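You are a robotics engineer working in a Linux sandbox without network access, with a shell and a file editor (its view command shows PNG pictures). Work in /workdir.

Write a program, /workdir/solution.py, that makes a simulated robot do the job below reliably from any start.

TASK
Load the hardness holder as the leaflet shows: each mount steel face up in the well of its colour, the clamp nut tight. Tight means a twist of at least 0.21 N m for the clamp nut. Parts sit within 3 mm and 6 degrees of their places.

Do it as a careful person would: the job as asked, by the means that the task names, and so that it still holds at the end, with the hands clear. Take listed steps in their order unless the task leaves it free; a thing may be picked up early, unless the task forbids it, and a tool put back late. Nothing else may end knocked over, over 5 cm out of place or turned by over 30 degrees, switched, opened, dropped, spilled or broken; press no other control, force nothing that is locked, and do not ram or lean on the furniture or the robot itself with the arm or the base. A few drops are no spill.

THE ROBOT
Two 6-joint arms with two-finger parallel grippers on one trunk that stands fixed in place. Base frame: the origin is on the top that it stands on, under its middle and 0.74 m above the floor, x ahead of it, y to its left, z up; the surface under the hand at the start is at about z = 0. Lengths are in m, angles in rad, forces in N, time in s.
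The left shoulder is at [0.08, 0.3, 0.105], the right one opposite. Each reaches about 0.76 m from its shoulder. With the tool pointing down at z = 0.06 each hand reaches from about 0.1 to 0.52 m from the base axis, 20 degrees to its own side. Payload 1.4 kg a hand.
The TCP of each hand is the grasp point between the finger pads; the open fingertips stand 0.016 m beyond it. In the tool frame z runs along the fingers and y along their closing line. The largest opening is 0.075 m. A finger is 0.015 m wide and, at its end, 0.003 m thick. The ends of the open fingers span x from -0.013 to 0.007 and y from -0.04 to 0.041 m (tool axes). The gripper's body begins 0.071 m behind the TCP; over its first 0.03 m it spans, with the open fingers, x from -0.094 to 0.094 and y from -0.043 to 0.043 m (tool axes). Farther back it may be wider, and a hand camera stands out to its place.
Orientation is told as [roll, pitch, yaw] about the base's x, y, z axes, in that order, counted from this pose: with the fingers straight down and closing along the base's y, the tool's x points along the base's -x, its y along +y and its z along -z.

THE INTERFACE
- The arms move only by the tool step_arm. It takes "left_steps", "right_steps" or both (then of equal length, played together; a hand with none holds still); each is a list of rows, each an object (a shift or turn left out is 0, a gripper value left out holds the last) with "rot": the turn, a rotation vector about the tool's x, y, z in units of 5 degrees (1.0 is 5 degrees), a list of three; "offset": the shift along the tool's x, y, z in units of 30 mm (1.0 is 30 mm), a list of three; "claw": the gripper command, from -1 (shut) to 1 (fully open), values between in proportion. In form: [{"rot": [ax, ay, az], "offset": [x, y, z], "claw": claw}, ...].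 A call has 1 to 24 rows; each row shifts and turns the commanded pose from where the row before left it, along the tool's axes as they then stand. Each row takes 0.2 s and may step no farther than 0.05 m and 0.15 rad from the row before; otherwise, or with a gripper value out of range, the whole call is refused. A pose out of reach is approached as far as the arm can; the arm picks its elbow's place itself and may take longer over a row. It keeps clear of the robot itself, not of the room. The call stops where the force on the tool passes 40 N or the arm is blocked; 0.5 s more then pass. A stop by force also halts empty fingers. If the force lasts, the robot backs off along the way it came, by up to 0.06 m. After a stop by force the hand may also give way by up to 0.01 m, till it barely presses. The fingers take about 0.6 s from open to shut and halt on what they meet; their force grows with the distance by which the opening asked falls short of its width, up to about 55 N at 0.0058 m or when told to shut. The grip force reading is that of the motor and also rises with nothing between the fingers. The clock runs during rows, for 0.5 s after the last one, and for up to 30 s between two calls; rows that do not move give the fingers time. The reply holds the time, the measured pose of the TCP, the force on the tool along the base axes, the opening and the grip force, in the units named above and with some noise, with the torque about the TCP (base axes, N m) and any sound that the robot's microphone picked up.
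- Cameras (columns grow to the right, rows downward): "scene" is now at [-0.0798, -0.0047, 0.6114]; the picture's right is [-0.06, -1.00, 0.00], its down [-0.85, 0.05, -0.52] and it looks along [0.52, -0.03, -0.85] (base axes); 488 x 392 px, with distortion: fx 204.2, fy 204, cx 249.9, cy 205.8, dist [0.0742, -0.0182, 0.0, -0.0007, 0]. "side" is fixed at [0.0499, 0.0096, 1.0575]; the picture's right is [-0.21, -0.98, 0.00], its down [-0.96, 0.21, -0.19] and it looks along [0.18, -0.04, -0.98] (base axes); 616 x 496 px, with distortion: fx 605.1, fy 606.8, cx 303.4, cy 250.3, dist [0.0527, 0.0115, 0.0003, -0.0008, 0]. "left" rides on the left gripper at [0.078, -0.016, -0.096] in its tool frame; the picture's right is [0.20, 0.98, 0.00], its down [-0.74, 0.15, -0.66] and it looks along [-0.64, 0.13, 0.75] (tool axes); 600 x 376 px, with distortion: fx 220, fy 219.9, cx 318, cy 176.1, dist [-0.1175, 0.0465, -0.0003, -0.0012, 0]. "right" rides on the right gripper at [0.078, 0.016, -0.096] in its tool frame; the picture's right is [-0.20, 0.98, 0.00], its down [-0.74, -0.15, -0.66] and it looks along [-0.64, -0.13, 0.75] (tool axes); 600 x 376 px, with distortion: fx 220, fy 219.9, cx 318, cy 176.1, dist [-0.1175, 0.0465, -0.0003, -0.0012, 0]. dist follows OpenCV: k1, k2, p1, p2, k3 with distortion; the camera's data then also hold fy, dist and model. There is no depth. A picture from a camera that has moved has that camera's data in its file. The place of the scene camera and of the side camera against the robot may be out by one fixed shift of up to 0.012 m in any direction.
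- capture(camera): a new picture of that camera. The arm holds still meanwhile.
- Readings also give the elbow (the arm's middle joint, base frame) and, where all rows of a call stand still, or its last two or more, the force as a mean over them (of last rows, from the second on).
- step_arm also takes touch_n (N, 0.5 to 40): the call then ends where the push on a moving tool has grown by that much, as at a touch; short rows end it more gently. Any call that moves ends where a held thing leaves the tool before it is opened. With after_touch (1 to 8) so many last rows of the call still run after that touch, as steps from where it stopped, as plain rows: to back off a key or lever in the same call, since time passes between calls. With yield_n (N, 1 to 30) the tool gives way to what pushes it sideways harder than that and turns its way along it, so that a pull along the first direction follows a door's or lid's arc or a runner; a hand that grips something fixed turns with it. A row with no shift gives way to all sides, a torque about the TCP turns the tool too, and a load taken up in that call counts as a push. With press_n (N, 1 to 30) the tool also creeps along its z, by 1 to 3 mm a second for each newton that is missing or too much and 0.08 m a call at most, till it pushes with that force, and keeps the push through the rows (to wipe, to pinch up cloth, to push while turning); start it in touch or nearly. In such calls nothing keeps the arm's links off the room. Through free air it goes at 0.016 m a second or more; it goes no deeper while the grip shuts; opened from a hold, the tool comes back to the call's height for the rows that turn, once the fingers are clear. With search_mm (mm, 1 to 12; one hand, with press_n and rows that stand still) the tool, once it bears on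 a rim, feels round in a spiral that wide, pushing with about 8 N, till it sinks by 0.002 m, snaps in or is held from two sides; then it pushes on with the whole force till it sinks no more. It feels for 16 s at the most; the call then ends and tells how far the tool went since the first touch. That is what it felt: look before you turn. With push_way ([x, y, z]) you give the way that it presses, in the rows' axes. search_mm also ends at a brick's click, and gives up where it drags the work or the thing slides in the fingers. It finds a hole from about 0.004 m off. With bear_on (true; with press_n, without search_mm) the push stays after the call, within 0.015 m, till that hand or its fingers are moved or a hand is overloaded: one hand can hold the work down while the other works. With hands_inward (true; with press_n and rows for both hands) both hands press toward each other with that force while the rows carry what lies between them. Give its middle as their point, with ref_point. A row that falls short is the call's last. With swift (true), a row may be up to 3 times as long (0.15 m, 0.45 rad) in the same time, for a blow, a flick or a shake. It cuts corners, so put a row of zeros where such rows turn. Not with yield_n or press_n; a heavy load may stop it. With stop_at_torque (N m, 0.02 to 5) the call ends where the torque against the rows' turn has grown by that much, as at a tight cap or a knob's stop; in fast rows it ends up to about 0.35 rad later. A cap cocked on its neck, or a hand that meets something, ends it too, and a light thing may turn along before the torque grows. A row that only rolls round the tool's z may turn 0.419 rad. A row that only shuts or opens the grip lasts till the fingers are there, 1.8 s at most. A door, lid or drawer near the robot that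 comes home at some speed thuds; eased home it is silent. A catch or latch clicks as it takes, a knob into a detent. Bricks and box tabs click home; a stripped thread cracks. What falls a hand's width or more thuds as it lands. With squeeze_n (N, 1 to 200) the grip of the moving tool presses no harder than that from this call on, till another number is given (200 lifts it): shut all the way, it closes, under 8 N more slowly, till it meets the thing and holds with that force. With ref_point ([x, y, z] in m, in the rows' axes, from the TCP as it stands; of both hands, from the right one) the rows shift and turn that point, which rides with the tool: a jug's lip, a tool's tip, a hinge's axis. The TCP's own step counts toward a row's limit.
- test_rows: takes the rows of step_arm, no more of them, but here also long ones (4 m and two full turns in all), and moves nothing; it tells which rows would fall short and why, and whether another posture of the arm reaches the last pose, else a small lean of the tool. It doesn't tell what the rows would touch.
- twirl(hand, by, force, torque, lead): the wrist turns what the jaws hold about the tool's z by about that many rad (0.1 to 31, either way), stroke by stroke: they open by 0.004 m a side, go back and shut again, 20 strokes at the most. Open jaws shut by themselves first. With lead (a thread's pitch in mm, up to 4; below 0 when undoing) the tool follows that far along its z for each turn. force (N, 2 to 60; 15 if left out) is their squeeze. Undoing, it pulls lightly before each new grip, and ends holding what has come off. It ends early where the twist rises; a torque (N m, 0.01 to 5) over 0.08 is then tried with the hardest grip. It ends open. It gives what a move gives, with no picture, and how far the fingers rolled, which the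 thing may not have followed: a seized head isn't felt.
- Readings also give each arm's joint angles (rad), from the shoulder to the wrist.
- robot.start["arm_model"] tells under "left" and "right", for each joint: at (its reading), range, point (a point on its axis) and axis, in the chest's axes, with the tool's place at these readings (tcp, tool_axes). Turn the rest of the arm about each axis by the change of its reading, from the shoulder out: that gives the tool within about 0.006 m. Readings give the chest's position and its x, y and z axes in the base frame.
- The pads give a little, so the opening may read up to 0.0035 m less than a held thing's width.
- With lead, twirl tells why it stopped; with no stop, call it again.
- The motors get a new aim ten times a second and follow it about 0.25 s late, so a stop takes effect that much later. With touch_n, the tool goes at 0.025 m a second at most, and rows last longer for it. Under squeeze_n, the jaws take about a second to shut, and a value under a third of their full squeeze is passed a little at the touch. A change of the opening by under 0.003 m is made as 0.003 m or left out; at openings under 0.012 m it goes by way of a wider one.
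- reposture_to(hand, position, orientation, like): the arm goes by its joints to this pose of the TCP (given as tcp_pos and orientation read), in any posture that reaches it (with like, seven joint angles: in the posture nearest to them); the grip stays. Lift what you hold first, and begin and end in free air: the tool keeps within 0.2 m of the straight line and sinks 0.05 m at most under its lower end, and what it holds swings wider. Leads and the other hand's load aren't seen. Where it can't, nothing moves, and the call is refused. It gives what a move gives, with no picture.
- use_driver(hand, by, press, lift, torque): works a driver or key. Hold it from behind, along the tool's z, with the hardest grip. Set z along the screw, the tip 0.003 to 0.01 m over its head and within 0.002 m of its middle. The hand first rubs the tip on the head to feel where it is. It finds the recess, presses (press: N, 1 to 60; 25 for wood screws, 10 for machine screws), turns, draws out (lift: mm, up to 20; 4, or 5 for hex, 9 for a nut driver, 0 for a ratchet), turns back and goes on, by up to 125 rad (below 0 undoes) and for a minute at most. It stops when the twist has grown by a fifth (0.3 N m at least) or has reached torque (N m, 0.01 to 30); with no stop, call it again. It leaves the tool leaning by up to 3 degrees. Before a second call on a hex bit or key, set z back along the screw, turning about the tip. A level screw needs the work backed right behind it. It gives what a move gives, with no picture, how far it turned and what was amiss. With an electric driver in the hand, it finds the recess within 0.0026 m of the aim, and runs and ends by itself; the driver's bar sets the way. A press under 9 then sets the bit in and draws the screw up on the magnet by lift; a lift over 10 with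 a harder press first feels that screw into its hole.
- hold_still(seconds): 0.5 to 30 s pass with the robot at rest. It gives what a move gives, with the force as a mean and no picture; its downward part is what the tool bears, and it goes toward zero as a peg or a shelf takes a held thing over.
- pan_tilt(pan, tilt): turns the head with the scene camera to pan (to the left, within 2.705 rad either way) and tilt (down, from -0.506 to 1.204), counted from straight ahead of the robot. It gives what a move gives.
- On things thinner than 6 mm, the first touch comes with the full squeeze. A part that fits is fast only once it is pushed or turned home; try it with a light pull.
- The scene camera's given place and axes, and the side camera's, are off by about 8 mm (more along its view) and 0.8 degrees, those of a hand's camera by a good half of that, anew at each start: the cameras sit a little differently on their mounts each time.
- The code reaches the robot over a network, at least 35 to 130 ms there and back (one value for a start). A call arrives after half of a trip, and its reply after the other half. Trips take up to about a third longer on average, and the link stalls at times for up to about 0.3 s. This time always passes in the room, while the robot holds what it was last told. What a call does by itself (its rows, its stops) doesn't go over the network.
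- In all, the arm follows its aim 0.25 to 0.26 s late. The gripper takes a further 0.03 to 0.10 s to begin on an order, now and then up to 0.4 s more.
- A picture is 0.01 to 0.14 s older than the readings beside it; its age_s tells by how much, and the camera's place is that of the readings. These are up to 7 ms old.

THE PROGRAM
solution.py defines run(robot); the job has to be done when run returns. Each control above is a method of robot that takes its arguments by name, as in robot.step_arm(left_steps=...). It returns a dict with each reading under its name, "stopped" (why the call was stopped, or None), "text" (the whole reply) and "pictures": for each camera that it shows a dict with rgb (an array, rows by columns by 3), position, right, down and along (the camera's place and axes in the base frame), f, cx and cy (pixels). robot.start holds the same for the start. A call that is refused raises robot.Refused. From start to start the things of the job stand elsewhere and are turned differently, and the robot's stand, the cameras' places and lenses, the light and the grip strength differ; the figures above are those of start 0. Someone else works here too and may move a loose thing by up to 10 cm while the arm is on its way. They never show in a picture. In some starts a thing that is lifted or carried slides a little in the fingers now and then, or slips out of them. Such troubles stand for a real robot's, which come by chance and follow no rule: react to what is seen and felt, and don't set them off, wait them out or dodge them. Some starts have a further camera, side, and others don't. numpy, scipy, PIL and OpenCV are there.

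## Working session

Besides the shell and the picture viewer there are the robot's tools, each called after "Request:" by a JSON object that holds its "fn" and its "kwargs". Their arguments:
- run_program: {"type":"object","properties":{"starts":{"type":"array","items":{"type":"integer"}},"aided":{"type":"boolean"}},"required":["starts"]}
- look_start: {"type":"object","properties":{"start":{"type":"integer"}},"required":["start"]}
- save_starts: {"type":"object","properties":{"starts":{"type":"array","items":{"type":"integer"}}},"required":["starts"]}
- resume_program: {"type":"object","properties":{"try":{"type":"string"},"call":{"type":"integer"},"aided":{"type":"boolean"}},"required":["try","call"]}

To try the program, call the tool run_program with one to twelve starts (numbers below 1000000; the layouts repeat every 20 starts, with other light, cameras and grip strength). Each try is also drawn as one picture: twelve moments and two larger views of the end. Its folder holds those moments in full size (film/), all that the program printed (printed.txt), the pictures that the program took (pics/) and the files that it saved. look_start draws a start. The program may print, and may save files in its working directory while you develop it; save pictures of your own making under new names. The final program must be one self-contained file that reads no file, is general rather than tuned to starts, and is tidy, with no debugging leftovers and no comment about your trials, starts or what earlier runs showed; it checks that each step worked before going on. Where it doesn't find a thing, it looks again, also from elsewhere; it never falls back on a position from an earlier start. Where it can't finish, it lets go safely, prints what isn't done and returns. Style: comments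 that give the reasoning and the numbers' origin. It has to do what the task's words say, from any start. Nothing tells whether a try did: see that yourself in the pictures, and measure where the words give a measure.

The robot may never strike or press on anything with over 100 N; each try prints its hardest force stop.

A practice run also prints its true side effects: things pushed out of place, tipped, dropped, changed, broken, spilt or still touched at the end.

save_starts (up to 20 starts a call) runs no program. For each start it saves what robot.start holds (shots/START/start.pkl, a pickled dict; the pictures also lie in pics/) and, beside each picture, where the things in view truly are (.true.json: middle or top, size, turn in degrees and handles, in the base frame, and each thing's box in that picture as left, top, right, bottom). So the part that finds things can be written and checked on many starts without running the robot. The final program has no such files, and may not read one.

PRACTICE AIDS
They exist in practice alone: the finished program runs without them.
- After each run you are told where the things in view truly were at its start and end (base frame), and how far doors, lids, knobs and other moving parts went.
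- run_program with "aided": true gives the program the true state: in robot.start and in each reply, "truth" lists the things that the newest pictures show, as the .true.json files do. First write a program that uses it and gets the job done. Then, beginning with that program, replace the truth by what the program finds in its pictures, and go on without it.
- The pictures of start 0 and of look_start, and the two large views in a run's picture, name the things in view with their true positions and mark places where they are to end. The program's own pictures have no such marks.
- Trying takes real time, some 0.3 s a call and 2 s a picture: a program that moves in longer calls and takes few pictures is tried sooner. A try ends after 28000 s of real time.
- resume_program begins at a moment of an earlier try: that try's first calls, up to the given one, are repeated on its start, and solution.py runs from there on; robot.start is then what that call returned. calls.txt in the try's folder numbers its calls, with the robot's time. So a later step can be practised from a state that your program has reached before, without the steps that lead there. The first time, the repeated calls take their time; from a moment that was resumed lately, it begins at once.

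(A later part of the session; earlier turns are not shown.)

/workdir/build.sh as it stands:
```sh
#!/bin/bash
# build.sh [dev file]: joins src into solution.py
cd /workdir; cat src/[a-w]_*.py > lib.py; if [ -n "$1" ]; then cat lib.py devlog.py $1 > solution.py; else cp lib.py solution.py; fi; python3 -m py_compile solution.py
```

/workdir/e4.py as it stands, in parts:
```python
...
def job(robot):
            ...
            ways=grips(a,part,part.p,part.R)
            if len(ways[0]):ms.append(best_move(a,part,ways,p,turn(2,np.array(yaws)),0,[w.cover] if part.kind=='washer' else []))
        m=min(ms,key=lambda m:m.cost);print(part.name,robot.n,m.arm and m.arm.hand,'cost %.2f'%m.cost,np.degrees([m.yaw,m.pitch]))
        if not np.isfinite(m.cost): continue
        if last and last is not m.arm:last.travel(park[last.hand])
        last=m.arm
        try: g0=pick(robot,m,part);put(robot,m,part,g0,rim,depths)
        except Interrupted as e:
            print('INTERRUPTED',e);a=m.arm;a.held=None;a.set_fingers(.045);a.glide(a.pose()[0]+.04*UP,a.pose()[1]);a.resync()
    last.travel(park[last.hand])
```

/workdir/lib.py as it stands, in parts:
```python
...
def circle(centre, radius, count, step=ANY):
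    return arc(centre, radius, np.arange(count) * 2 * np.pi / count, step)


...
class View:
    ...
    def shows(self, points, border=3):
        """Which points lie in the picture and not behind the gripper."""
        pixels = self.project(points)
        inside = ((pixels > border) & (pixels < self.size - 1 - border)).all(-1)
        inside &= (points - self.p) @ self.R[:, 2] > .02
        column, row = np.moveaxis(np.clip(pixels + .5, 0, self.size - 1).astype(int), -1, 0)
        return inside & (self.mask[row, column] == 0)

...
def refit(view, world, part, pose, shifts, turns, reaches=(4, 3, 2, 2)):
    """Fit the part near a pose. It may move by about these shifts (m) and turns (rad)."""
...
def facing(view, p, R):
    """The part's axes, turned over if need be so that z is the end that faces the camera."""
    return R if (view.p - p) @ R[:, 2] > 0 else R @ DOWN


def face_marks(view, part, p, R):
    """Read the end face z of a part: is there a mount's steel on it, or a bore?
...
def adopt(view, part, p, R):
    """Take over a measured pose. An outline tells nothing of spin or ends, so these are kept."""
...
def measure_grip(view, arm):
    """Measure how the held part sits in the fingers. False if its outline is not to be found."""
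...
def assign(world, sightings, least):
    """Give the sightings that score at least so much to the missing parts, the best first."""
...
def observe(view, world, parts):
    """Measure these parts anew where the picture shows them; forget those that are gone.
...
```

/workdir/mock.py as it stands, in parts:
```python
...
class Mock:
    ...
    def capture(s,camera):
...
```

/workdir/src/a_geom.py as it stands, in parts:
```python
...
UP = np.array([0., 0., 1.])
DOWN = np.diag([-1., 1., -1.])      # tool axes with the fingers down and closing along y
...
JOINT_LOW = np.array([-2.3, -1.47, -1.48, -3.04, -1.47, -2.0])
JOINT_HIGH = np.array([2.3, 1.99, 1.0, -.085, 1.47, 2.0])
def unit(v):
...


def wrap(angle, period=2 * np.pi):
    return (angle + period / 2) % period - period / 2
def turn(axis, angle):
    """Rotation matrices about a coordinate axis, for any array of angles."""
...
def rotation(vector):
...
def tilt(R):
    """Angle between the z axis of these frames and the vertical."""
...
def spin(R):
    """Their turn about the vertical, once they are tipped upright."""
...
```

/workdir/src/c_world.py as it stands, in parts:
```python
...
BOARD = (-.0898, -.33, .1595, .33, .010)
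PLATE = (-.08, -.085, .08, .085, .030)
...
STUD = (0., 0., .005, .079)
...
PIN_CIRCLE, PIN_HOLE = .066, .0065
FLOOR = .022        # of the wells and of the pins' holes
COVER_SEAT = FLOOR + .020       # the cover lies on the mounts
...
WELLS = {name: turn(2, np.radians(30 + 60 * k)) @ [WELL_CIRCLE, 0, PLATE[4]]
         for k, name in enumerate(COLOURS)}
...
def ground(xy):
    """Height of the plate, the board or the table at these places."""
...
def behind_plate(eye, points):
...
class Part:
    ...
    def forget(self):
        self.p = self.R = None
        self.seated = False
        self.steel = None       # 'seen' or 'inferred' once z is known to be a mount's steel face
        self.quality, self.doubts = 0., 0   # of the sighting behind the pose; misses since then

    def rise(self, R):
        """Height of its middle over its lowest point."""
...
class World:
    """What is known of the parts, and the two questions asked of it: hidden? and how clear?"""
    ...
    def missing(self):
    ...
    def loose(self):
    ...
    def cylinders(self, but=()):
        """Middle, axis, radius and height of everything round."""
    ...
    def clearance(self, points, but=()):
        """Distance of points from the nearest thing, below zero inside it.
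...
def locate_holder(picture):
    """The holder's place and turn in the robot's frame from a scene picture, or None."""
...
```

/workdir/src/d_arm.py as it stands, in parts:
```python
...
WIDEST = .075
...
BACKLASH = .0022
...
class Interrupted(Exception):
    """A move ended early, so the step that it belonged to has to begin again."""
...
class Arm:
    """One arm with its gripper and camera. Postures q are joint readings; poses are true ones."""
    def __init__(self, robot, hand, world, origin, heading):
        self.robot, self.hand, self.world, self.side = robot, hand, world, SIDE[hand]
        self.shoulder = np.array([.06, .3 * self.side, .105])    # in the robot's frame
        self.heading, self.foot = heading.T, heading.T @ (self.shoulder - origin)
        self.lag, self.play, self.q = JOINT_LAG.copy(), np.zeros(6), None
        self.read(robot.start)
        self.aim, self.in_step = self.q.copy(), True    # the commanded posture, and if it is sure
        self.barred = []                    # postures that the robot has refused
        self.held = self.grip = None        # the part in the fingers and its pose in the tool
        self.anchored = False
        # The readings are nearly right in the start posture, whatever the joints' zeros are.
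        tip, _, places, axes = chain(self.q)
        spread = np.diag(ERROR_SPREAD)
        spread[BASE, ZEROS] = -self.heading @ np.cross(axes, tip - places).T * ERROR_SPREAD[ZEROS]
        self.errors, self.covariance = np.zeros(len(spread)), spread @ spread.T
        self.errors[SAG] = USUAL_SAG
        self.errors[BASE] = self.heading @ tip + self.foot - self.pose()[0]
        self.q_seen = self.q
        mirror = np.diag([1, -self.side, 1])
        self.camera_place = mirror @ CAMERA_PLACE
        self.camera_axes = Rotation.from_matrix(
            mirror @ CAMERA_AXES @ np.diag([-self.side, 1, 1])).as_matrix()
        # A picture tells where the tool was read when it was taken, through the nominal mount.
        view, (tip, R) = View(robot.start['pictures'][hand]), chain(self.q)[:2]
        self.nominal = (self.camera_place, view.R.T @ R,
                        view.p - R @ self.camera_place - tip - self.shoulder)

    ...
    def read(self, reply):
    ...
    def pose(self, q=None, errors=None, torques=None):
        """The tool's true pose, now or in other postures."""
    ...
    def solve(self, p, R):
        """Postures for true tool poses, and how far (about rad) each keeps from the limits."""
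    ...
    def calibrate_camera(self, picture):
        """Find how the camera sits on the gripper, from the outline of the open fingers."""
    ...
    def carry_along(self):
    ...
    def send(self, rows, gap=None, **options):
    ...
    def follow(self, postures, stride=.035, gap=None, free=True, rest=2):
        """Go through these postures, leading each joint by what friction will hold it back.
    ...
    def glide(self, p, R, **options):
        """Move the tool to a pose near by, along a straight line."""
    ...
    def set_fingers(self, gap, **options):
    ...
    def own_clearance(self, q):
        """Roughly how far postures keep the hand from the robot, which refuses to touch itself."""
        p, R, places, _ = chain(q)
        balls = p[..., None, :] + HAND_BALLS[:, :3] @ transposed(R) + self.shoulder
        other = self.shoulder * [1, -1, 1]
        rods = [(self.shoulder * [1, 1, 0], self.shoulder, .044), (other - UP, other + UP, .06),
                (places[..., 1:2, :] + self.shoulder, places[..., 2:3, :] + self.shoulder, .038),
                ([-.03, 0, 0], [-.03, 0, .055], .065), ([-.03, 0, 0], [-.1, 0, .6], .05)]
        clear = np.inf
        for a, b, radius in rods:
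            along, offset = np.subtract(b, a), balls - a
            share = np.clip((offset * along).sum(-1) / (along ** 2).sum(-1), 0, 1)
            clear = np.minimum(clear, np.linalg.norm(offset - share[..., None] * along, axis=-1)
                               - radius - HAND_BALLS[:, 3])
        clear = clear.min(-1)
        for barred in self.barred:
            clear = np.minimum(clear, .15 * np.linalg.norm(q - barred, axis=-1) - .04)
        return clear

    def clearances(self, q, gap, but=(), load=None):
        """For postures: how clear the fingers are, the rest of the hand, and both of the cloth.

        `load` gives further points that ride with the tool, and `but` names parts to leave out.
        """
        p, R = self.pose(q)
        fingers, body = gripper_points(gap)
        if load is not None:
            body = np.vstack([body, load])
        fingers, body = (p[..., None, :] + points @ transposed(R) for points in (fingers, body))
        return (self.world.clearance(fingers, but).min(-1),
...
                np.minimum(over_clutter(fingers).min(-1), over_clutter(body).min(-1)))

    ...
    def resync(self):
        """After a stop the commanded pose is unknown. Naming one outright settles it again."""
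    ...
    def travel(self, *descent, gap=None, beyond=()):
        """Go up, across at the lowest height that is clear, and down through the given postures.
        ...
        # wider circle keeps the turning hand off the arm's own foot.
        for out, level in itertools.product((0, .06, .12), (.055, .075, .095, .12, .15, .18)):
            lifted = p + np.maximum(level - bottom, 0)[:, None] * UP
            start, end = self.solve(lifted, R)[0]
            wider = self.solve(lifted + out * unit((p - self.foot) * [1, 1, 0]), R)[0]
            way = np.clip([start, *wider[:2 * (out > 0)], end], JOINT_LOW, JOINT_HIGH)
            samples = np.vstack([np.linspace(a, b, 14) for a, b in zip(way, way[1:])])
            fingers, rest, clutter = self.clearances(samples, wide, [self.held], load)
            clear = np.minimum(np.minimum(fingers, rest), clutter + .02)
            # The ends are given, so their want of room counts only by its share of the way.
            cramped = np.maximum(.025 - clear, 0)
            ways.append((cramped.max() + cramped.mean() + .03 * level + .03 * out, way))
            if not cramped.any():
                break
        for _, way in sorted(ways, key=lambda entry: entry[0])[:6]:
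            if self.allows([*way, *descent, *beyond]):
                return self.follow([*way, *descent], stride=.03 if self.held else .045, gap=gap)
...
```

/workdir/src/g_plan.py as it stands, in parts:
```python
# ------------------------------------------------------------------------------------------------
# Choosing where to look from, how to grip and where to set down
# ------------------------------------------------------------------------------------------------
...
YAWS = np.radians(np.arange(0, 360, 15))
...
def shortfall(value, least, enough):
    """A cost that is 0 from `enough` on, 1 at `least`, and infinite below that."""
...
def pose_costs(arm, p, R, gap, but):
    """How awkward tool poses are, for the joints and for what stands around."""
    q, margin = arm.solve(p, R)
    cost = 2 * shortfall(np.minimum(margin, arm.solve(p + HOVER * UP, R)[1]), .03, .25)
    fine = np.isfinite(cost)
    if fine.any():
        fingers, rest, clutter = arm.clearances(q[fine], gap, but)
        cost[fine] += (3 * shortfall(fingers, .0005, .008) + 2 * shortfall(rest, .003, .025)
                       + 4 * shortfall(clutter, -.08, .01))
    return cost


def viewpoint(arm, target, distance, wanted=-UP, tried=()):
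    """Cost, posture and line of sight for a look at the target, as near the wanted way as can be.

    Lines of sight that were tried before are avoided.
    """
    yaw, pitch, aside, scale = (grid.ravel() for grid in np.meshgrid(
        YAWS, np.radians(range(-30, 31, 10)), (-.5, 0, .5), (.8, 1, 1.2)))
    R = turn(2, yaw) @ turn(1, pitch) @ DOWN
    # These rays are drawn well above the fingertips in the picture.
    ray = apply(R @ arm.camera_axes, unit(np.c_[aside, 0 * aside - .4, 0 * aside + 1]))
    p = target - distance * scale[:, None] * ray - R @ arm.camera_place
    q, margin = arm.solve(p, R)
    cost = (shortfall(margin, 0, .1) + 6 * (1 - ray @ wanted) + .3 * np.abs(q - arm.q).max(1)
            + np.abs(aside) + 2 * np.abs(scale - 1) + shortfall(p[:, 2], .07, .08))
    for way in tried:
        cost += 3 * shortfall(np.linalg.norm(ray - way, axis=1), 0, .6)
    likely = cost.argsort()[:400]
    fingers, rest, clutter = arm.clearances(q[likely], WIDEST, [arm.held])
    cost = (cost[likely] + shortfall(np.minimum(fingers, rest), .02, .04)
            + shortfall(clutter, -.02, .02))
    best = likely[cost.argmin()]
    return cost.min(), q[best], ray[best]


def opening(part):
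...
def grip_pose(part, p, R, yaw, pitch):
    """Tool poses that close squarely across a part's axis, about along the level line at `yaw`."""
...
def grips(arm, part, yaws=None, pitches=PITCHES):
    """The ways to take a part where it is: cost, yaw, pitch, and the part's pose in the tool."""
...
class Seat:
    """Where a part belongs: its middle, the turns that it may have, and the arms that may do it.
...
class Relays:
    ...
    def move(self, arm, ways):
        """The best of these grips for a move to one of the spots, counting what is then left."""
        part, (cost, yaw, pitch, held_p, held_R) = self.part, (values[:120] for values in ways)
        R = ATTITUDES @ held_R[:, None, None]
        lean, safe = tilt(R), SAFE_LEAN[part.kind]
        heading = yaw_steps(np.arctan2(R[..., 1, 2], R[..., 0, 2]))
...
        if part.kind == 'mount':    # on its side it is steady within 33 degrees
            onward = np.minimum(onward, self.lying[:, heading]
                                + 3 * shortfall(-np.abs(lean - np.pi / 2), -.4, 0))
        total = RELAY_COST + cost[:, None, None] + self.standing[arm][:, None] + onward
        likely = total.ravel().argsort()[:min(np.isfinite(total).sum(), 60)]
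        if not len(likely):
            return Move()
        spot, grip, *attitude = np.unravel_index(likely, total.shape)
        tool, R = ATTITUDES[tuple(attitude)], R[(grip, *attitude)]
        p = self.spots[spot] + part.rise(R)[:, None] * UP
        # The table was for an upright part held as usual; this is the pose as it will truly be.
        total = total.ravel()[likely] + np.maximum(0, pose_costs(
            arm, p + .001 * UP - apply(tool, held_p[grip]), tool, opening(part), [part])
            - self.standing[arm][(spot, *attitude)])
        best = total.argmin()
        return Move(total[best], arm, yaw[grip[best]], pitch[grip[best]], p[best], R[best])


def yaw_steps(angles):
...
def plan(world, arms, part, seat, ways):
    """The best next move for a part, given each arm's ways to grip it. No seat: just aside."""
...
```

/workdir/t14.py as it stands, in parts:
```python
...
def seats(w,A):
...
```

```bash
cd /workdir && export OMP_NUM_THREADS=1 OPENBLAS_NUM_THREADS=1; python3 - <<'E'
s=open('src/d_arm.py').read()
s=s.replace(".15 * np.linalg.norm(q - barred, axis=-1) - .04)",".12 * np.linalg.norm(q - barred, axis=-1) - .026)")
s=s.replace('''        """For postures: how clear the fingers are, the rest of the hand, and both of the cloth.
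''','''        """For postures, the room of: the fingers, the rest of the hand, both over the cloth.
''').replace('''        return (self.world.clearance(fingers, but).min(-1),
                np.minimum(self.world.clearance(body, but).min(-1), self.own_clearance(q)),
''','''        return (self.world.clearance(fingers, but).min(-1), self.world.clearance(body, but).min(-1),
''').replace("clear = np.minimum(np.minimum(fingers, rest), clutter + .02)","clear = np.min([fingers, rest, clutter + .02, self.own_clearance(samples)], 0)")
open('src/d_arm.py','w').write(s)
s=open('src/g_plan.py').read()
s=s.replace('''        cost[fine] += (3 * shortfall(fingers, .0005, .008) + 2 * shortfall(rest, .003, .025)
                       + 4 * shortfall(clutter, -.08, .01))''','''        # The robot's own body is known only to 12 mm; the robot itself has the last word on that.
        cost[fine] += (3 * shortfall(fingers, .0005, .008) + 2 * shortfall(rest, .003, .025)
                       + 6 * shortfall(clutter, -.08, .01)
                       + 5 * shortfall(arm.own_clearance(q[fine]), -.012, .03))''')
s=s.replace('''    cost = (cost[likely] + shortfall(np.minimum(fingers, rest), .02, .04)
            + shortfall(clutter, -.02, .02))''','''    room = np.min([fingers, rest, arm.own_clearance(q[likely])], 0)
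    cost = cost[likely] + shortfall(room, .02, .04) + shortfall(clutter, -.02, .02)''')
s=s.replace("onward = self.upright[:, yaw_steps(spin(R))] + 3 * shortfall(-lean, -safe, 0)","onward = self.upright[:, yaw_steps(spin(R))] + 5 * shortfall(-lean, -safe, 0) ** 2")
open('src/g_plan.py','w').write(s)
E
cat > src/h_job.py <<'E'
# ------------------------------------------------------------------------------------------------
# The job
# ------------------------------------------------------------------------------------------------

SQUEEZE = 30            # N; the parts are solid, and this keeps them from swivelling at a touch
THREAD_PITCH = 1.5      # mm


class GiveUp(Exception):
    """The job cannot be carried on; the message says what is not done."""


class Job:
    def __init__(self, robot):
        self.robot, self.world, self.arms, self.arm = robot, World(), [], None

    def run(self):
        self.set_up()
        world = self.world
        self.search(world.parts, whole=True)
        mounts = {part: Seat(part, WELLS[part.colour], FLOOR, PLATE[4], .0008, [0.], self.arms)
                  for part in world.mounts}
        pins = {part: Seat(part, (x, 0), FLOOR, PLATE[4], .0007, YAWS, self.arms)
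                for part, x in zip(world.pins, (PIN_CIRCLE, -PIN_CIRCLE))}
        self.load(mounts)
        self.load(pins)
        floor = COVER_SEAT
        for part, yaws in ((world.cover, [0, np.pi]), (world.washer, YAWS)):
            self.load({part: Seat(part, (0, 0), floor, STUD[3], .0008, yaws, self.arms)})
            floor += part.height
        if STOP_BEFORE_NUT: return  #D
        nearest = min(self.arms, key=lambda arm: np.linalg.norm(arm.foot[:2]))
        self.load({world.nut: Seat(world.nut, (0, 0), floor, STUD[3], .0008, YAWS, [nearest])})
        self.park()

    # -- the arms take turns --

    def set_up(self):
        picture = self.robot.start['pictures']['scene']
        for pan, head_tilt in ((0, 1.), (-.3, .9), (.3, .9), (0, 1.2), (None, None)):
            found = locate_holder(picture)
            if found:
                break
            if pan is None:
                raise GiveUp('the holder was not found, so nothing is loaded')
            self.robot.pan_tilt(pan=pan, tilt=head_tilt)
            picture = self.robot.capture(camera='scene')['pictures']['scene']
        for hand in ('right', 'left'):
            arm = Arm(self.robot, hand, self.world, *found)
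            arm.calibrate_camera(self.robot.start['pictures'][hand])
            p, R = arm.pose()
            arm.glide(p + [-.02, 0, .05], R)
            self.arms.append(arm)
        self.arm = self.arms[0]

    def park(self):
        """Swing the working arm out and up, where it is out of the other's way and view."""
        if self.arm:
            self.arm.travel(np.array([.5 * self.arm.side, .1, -.1, -.25, 0, 0]))
        self.arm = None

    def use(self, arm):
        if self.arm is not arm:
            self.park()
        self.arm, tried = arm, []
        while not arm.anchored:
            cost, posture, ray = viewpoint(arm, np.array([0, .02 * arm.side, PLATE[4]]), .26,
                                           tried=tried)
            if len(tried) > 4 or np.isinf(cost):
                raise GiveUp(f'the {arm.hand} hand camera does not find the holder')
            tried.append(ray)
            arm.travel(posture)
            arm.look()

    def recover(self):
        """After a stop: draw back upwards, and make sure of the commanded pose again."""
        arm = self.arm
        if arm and not arm.in_step:
            try:
                p, R = arm.pose()
                arm.glide(p + .03 * UP, R, free=False)
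            except Interrupted:
                pass
            arm.resync()

    # -- looking --

    def look_at(self, target, distance, wanted=-UP, tried=None):
        """A picture of the target from the hand that is best placed, or None if there is none."""
        tried = [] if tried is None else tried
        choices = [viewpoint(arm, target, distance, wanted, tried) + (arm,) for arm in self.arms]
        cost, posture, ray, arm = min(choices, key=lambda c: c[0] + .8 * (c[3] is not self.arm))
        if np.isinf(cost):
            return None
        tried.append(ray)
        try:
            self.use(arm)
            arm.travel(posture, gap=WIDEST)
        except Interrupted:
            self.recover()
            return None
        return arm.look()

    def search(self, wanted, whole=False):
        """Look over the bench till these parts are found, outwards from where one was last seen.

        The `whole` search covers the board and its surroundings first in any case, from the left.
        """
        world, sightings = self.world, []
        spots = np.mgrid[-.16:.161:.04, -.42:.421:.04, 0:1].reshape(3, -1).T
        spots[:, 2] = ground(spots) + .01
        usual = np.abs(spots[:, 1] - .02) < .37
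        order = (np.abs(spots[:, 1]) + (spots[:, 1] < -.03) + 2 * ~usual if whole
                 else np.linalg.norm(spots - world.last_seen, axis=1))
        tried = []
        for least in (.5, .35):
            unseen = np.ones(len(spots), bool)
            while unseen.any():
                if not (whole and (unseen & usual).any()):
                    assign(world, sightings, least if whole else .6)
                    if all(part.p is not None for part in wanted):
                        return
                first = np.flatnonzero(unseen)[order[unseen].argmin()]
                near = unseen & (np.linalg.norm(spots - spots[first], axis=1) < .13)
                unseen[first] = False
                view = self.look_at(spots[near].mean(0), .26, tried=list(tried))
                if view:
                    sightings += observe(view, world, world.loose())
                    ray = spots - view.p
                    unseen &= ~(view.shows(circle([0, 0, 0], .018, 4)[:, None, :3] + spots).all(0)
                                & (np.linalg.norm(ray, axis=1) < .36) & (unit(ray)[:, 2] < -.68)
                                & ~behind_plate(view.p, spots))
                    note('search', [p.name for p in world.missing()])  #D
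            assign(world, sightings, least)
            if all(part.p is not None for part in wanted):
                return
            # The second round looks on a slant, which brings other glare and other shadows.
            tried, whole = [-UP], False

    def inspect(self, part):
        """Look closely at a part, from several sides if need be, till its steel face is known."""
        tried, votes = [], 0
        for attempt in range(5):
            axis = part.R[:, 2] * (-1) ** attempt
            wanted = -unit(UP + axis) if abs(axis[2]) < .5 else -axis * np.sign(axis[2])
            view = self.look_at(part.p, .19, wanted, tried)
            if view:
                part.quality = 0.
                before = part.p
                observe(view, self.world, self.near(part.p))
                note('inspect', part)  #D
                if part.p is None:
                    self.world.mirages.append(((part.kind, part.colour), before))
                    return
                if part.quality and (part.kind != 'mount' or part.steel == 'seen'):
                    return
                R = facing(view, part.p, part.R)
                marks = part.quality and face_marks(view, part, part.p, R)
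                if marks and marks[0] < .2:
                    votes -= np.sign(R[:, 2] @ part.R[:, 2])
                # Two looks at a plain end, and none at the other, put the steel on that other.
                if abs(votes) > 1:
                    break
        if votes:
            part.R, part.steel = part.R if votes > 0 else part.R @ DOWN, 'inferred'

    def near(self, p):
        return [part for part in self.world.loose() if part is not self.arm.held
                and part.p is not None and np.linalg.norm(part.p - p) < part.solids[0][1] + .09]

    # -- one part after another --

    def load(self, seats):
        """Seat these parts, each time the one that is easiest to get hold of."""
        def awkwardness(part):
            if part.p is None:
                return -1
            return min([np.inf] + [cost for arm in self.arms for cost in grips(arm, part)[0][:1]])

        while not all(part.seated for part in seats):
            part = min((part for part in seats if not part.seated), key=awkwardness)
            self.bring(part, seats[part])

    def bring(self, part, seat):
        """Move a part to its seat, by whatever steps that takes; with no seat, just out of the way."""
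        for _ in range(24):
            try:
                if self.arm and self.arm.held:
                    if self.put(part, seat) and (part.seated or not seat):
                        return
                elif part.p is None:
                    self.search([part])
                    if part.p is None:
                        raise GiveUp(f'the {part.name} was not found')
                elif part.doubts or not part.quality or (part.kind == 'mount' and not part.steel):
                    self.inspect(part)
                    part.quality, part.doubts = part.quality or 1., 0
                    part.steel = part.steel or (part.p is not None and 'inferred')
                else:
                    self.pick(part, seat)
            except Interrupted as why:
                note('INTERRUPTED', why)  #D
                self.recover()
        raise GiveUp(f'the {part.name} would not go to its place')

    def pick(self, part, seat):
        world = self.world
        move = plan(world, self.arms, part, seat, {arm: grips(arm, part) for arm in self.arms})
        note('plan', part, move)  #D
        if np.isinf(move.cost):
            raise GiveUp(f'there is no way to take the {part.name}')
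        arm = move.arm
        self.use(arm)

        def target(back):
            p, R = grip_pose(part, part.p, part.R, move.yaw, move.pitch)
            return p + back * unit(UP - R[2, 1] * R[:, 1]), R

        def measure(parts):
            part.quality = 0.
            observe(arm.look(), world, parts)
            note('  pick', part, arm, part.p is not None and target(0))  #D
            if part.p is None or not part.quality:
                part.doubts += 1
                raise Interrupted('the part is not where it was')

        # The aim will lie about 12 mm under the tool, and it is the aim that the robot judges.
        arm.travel(arm.solve(*target(.035))[0], gap=opening(part),
                   beyond=[arm.solve(*target(-.012))[0]])
        before = part.p
        measure(self.near(part.p))
        now = plan(world, self.arms, part, seat, {arm: grips(arm, part, [move.yaw], [move.pitch])})
        if now.cost > move.cost + 2.5 or np.linalg.norm(part.p - before) > .02:
            raise Interrupted('things are not as they were seen before')
        for back in (.014, 0):
            for _ in range(3):
                arm.glide(*target(back), stride=.015)
                measure([part])
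                (p, R), (wanted, _) = arm.pose(), target(back)
                if (np.abs((p - wanted) @ R) < ([.004, .003, .004] if back else [.002, .003, .0015])).all():
                    break
        arm.set_fingers(0, squeeze_n=SQUEEZE)
        arm.send([{}] * 2)
        p, R = arm.pose()
        note('  shut %.1f' % (arm.gap * 1e3))  #D
        # The pads give, so the reading is up to 3.5 mm short of the width.
        if not -.0055 < arm.gap - 2 * part.radius < .002:
            self.let_go(part, opening(part))
            part.quality = 0.
            raise Interrupted('the fingers did not close on the part')
        place = R.T @ (part.p - p)
        arm.held, arm.grip = part, (place * [1, 0, 1], R.T @ part.R)
        self.feel()
        arm.glide(p + .03 * UP, R, stride=.015)
        self.feel()

    def feel(self):
        """Take a picture, and measure both the arm and the part that it holds."""
        arm = self.arm
        seen = measure_grip(arm.look(), arm)
        note('  feel', arm.held, arm)  #D
        return seen

    def let_go(self, part, gap):
        """Open the fingers, and draw them up clear of the part."""
        arm = self.arm
        arm.held = None
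        arm.set_fingers(gap)
        p, R = arm.pose()
        arm.glide(p + .04 * unit(UP - R[2, 1] * R[:, 1]), R, stride=.015, free=False)

    def put(self, part, seat):
        """Put the held part in its seat if this grip allows, else down on the board."""
        arm = self.arm
        ways = (np.zeros(1), np.zeros(1), np.zeros(1), arm.grip[0][None], arm.grip[1][None])
        move = plan(self.world, self.arms, part, seat, {arm: ways})
        note('put', part, move)  #D
        if np.isinf(move.cost):
            raise GiveUp(f'there is nowhere to put the {part.name}')
        if move.final:
            self.insert(part, seat, move)
        else:
            self.set_down(part, move)
        return True

    def holding_at(self, p, R):
        """The tool's pose that puts the held part in this one."""
        place, axes = self.arm.grip
        return p - R @ axes.T @ place, R @ axes.T

    def set_down(self, part, move):
        arm, world = self.arm, self.world
        arm.travel(arm.solve(*self.holding_at(move.p + .025 * UP, move.R))[0],
                   beyond=[arm.solve(*self.holding_at(move.p - .012 * UP, move.R))[0]])
        view = arm.look()
        measure_grip(view, arm)
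        observe(view, world, self.near(move.p))
        if any(np.linalg.norm((centre - move.p)[:2]) < radius + part.solids[0][1] + .008
               for centre, _, radius, _ in world.cylinders([part])):
            raise Interrupted('the spot is no longer free')
        arm.glide(*self.holding_at(move.p + .006 * UP, move.R), stride=.015)
        self.feel()
        # Aiming 3 mm too low makes sure of the touch and presses with some 3 N.
        p, R = arm.pose()
        arm.glide(p - (part.p[2] - part.rise(part.R) - BOARD[4] + .003) * UP, R, stride=.006,
                  free=False)
        arm.carry_along()
        if tilt(part.R) < 1:
            part.R = turn(2, spin(part.R))
        else:
            part.R = rotation(np.cross(part.R[:, 2], unit(part.R[:, 2] * [1, 1, 0]))) @ part.R
        part.p, part.quality = np.r_[part.p[:2], BOARD[4] + part.rise(part.R)], 0.
        self.let_go(part, opening(part))
        observe(arm.look(), world, [part])
        note('  set down', part)  #D

    def line_up(self, part, seat, R, first):
        """Bring the held part to 1.5 mm over its seat's rim. Gives how far it is off the middle.

        A joint that reverses stops some mm off, but one that keeps its way stops where it did the
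        step before. So all six come in from one side in even steps, which teach their lags.
        """
        arm = self.arm

        def posture(steps):
            p, tool = self.holding_at(seat.p + (seat.rim - seat.floor + .0015) * UP, R)
            q = arm.solve(p, tool)[0]
            step = q - arm.solve(p + .005 * UP, tool)[0]
            step = np.where(np.abs(step) > .004, step, np.copysign(.004, np.round(step, 3) + 1e-6))
            return np.clip(q - steps * step + BACKLASH * np.sign(step), JOINT_LOW, JOINT_HIGH)

        if first:
            arm.travel(posture(5.5), posture(3), beyond=[arm.solve(
                *self.holding_at(seat.p - .012 * UP, R))[0]])
            self.feel()
        else:
            arm.follow([posture(3.5)], stride=.015)
        for steps in (2, 1, 0):
            arm.follow([posture(steps)], stride=.015)
            if steps < 2:
                self.feel()
        return np.linalg.norm((part.p - part.height / 2 * part.R[:, 2] - seat.p)[:2])

    def sink(self, part, level, beyond):
        """Lower the held part straight down till its underside should be at this level.

        The aim goes `beyond` it, and the arm gives 1 N for each mm. Tells how far it falls short.
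        """
        arm = self.arm
        p, R = arm.pose()
        arm.glide(p - (part.p[2] - part.height / 2 - level + beyond) * UP, R, stride=.008, free=False)
        self.feel()
        return part.p[2] - part.height / 2 - level

    def insert(self, part, seat, move):
        arm = self.arm
        for attempt in range(6):
            miss = self.line_up(part, seat, move.R, attempt == 0)
            note('  lined up %.1f' % (miss * 1e3), 'yaw %.1f' % np.degrees(wrap(spin(part.R) - spin(move.R))))  #D
            if miss > seat.play * (1 + .4 * attempt):
                continue
            if part.kind == 'nut':
                return self.screw_on(part, seat)
            if self.sink(part, seat.rim - .006, .001) < .003:
                break
            note('  STUCK')  #D
        else:
            raise Interrupted('the part does not go in')
        if part.kind == 'cover':
            self.sink(part, FLOOR + self.world.pins[0].height + .002, 0)
            for twist in (0, .02, -.02, .04, -.04):
                p, R = arm.pose()
                error = wrap(spin(move.R) - spin(part.R))
                note('  cover yaw %.2f' % np.degrees(error))  #D
                if twist or abs(error) > .008:
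                    arm.glide(p, turn(2, error + twist) @ R, free=False)
                if self.sink(part, seat.floor + .008, .001) < .003:
                    break
                note('  STUCK on pins')  #D
        self.sink(part, seat.floor, .003)
        self.let_go(part, 2 * part.radius + .007)
        self.check(part, seat)

    def check(self, part, seat):
        """See whether the part that was let go is in its seat; if not, find out where it is."""
        view, tried = self.arm.look(), []
        for _ in range(3):
            if view:
                fit = refit(view, self.world, part, (seat.p, turn(2, spin(part.R))),
                            np.diag([.0007, .0007, .0005]), [0, 0, .02 * (part.kind == 'cover')])
                note('  check %.2f %d' % (fit.support, fit.used), (fit.p - seat.p) * 1e3)  #D
                if fit.support > .6 and np.linalg.norm(fit.p - seat.p) < .002:
                    adopt(view, part, fit.p, fit.R)
                    part.seated = True
                    note('SEATED', part)  #D
                    return
            view = self.look_at(seat.p, .18, unit(np.array([0, 0, -1.5]) + unit((seat.p - self.arm.foot) * [1, 1, 0])), tried)
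        self.world.last_seen = seat.p
        part.forget()

    def screw_on(self, part, seat):
        raise GiveUp('nut')


E
cat > src/w_run.py <<'E'
def run(robot):
    job = Job(robot)
    try:
        job.run()
    except GiveUp as why:
        print('Not done:', why)
E
cat > devlog.py <<'E'


# ---- dev logging ----
import pickle, time, traceback, contextlib
np.set_printoptions(precision=1, suppress=True, linewidth=250)
STOP_BEFORE_NUT = False
class Tap:
    def __init__(s, robot):
        s._r = robot; s.start = robot.start; s.Refused = robot.Refused; s.n = 0; s.log = [('start', robot.start)]; s.truth = robot.start.get('truth'); s.t0 = time.time(); s.clock = 0; s.pics = 0; s.notes = {}
    def __getattr__(s, name):
        f = getattr(s._r, name)
        def call(**k):
            r = f(**k); s.n += 1; s.pics += name == 'capture'
            c = dict(r); s.truth = r.get('truth') or s.truth; s.clock = r.get('clock', s.clock)
            if r.get('pictures'): c['pictures'] = {a: {x: y for x, y in b.items() if x != 'rgb'} for a, b in r['pictures'].items()}
            s.log.append((name, s.n, k, c)); return r
        return call
    def save(s):
        pickle.dump(s.log, open('log.pkl', 'wb')); pickle.dump(s.notes, open('views.pkl', 'wb')); print('calls', s.n, 'clock', s.clock, 'real %.0f' % (time.time() - s.t0))
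NAMES = dict(mount='polished mount', pin='guide pin', cover='window cover', washer='clamp washer', nut='clamp nut')
def true_of(part):
    if not TAP.truth or part.p is None: return ''
    H = np.array([t['centre'] for t in TAP.start['truth'] if t['name'] == 'holder base'][0]) * [1, 1, 0]
    c = [(np.array(t['centre']) - H, t) for t in TAP.truth if t['name'] == NAMES[part.kind]]
    if not c: return ''
    c, t = min(c, key=lambda c: np.linalg.norm(c[0] - part.p))
    return ' true(%d %d %d T%d y%d)' % (*np.round(c * 1e3), t['tilt'], wrap(t['yaw'] + 90, 360))
def note(*items):
    out = []; arm = None
    for x in items:
        if isinstance(x, Part):
            out.append(x.name.split()[0] + (' ?' if x.p is None else ' (%.1f %.1f %.1f T%.0f y%.0f) q%.1f %s' % (*x.p * 1e3, np.degrees(tilt(x.R)), np.degrees(spin(x.R)), x.quality, x.steel or '')) + true_of(x))
        elif isinstance(x, Arm):
            arm = x; out.append('fix %.2f/%d' % (x.view.fit.support, x.view.fit.used))
            if x.held and hasattr(x, 'last_fit'): out.append('sup %.2f grip %s %s gap %.1f F %s' % (x.last_fit.support, x.grip[0] * 1e3, x.grip[1][:2, 2] * 57.3, x.gap * 1e3, x.force))
        elif isinstance(x, Move):
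            out.append('none' if x.arm is None else '%s cost %.1f yaw %.0f pitch %.0f %s %s T%.0f' % (x.arm.hand, x.cost, np.degrees(x.yaw), np.degrees(x.pitch), 'FINAL' if x.final else 'relay', x.p * 1e3, np.degrees(tilt(x.R))))
        elif isinstance(x, tuple): out.append('err %s' % ((arm.pose()[0] - x[0]) @ x[1] * 1e3))
        else: out.append(str(x))
    print(TAP.n, *out)
_look = Arm.look
def look(self):
    self.view = v = _look(self)
    TAP.notes[TAP.n] = dict(n=TAP.n, hand=self.hand, p=v.p, R=v.R, trusted=v.trusted, gap=self.gap, tool=self.pose(), cam=(self.camera_place, self.camera_axes), held=self.held and self.held.name, parts={p.name: (p.p, p.R, p.seated) for p in self.world.parts})
    return v
Arm.look = look
_run = run
def run(robot):
    global TAP
    TAP = Tap(robot); err = None
    with open('out.txt', 'w', buffering=1) as f, contextlib.redirect_stdout(f):
        try: _run(TAP)
        except Exception: err = traceback.format_exc(); print(err)
    if err: print(err[-400:])
    print(''.join(l for l in open('out.txt') if 'Not done' in l), end='')
    TAP.save()
E
echo "STOP_BEFORE_NUT = True" > e8.py; ./build.sh e8.py && python3 t14.py '[2,3,4,11,16]'; python3 mock.py 15; tail -3 /tmp/mock/out.txt
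```

```text
2 2s  |blu R0/0 |yel R0/0 |whi R0/0 |red R0/0 |bla R0/0 |gre l12/16~ l4/32 R0/0 |pin R0/-8 |pin L0/-8 |cov R0/0 |was R2/8 |nut l3/0 R0/0
3 2s  |whi L0/8 |bla L1/-24 |red R0/0 |gre R0/-8 |blu R0/8 |yel l11/-8~ r4/32 R0/0 |pin R0/0 |pin R0/0 |cov R0/0 |was R2/8 |nut l3/0 R0/0
4 1s  |gre L0/0 |yel L0/0 |bla L0/0 |red R0/8 |blu R2/24 |whi L6/32 |pin L0/0 |pin R0/8 |cov R0/0 |was L1/0 |nut L0/0
11 2s  |red L0/0 |bla L0/-8 |whi L1/8 |gre l11/-8~ l4/32 L0/0 |yel L0/-8 |blu l4/24 L0/0 |pin L0/0 |pin L0/-16 |cov R0/-8 |was L1/0 |nut L0/0
16 2s  |blu L0/0 |yel L0/0 |whi L0/0 |red R0/0 |gre L0/-8 |bla l11/8~ r4/-32 R0/0 |pin R0/0 |pin L0/0 |cov R0/0 |was L2/0 |nut l3/0 R0/0
Not done: the right hand camera does not find the holder
calls 12 clock 20.3 real 0
Not done: the right hand camera does not find the holder
```

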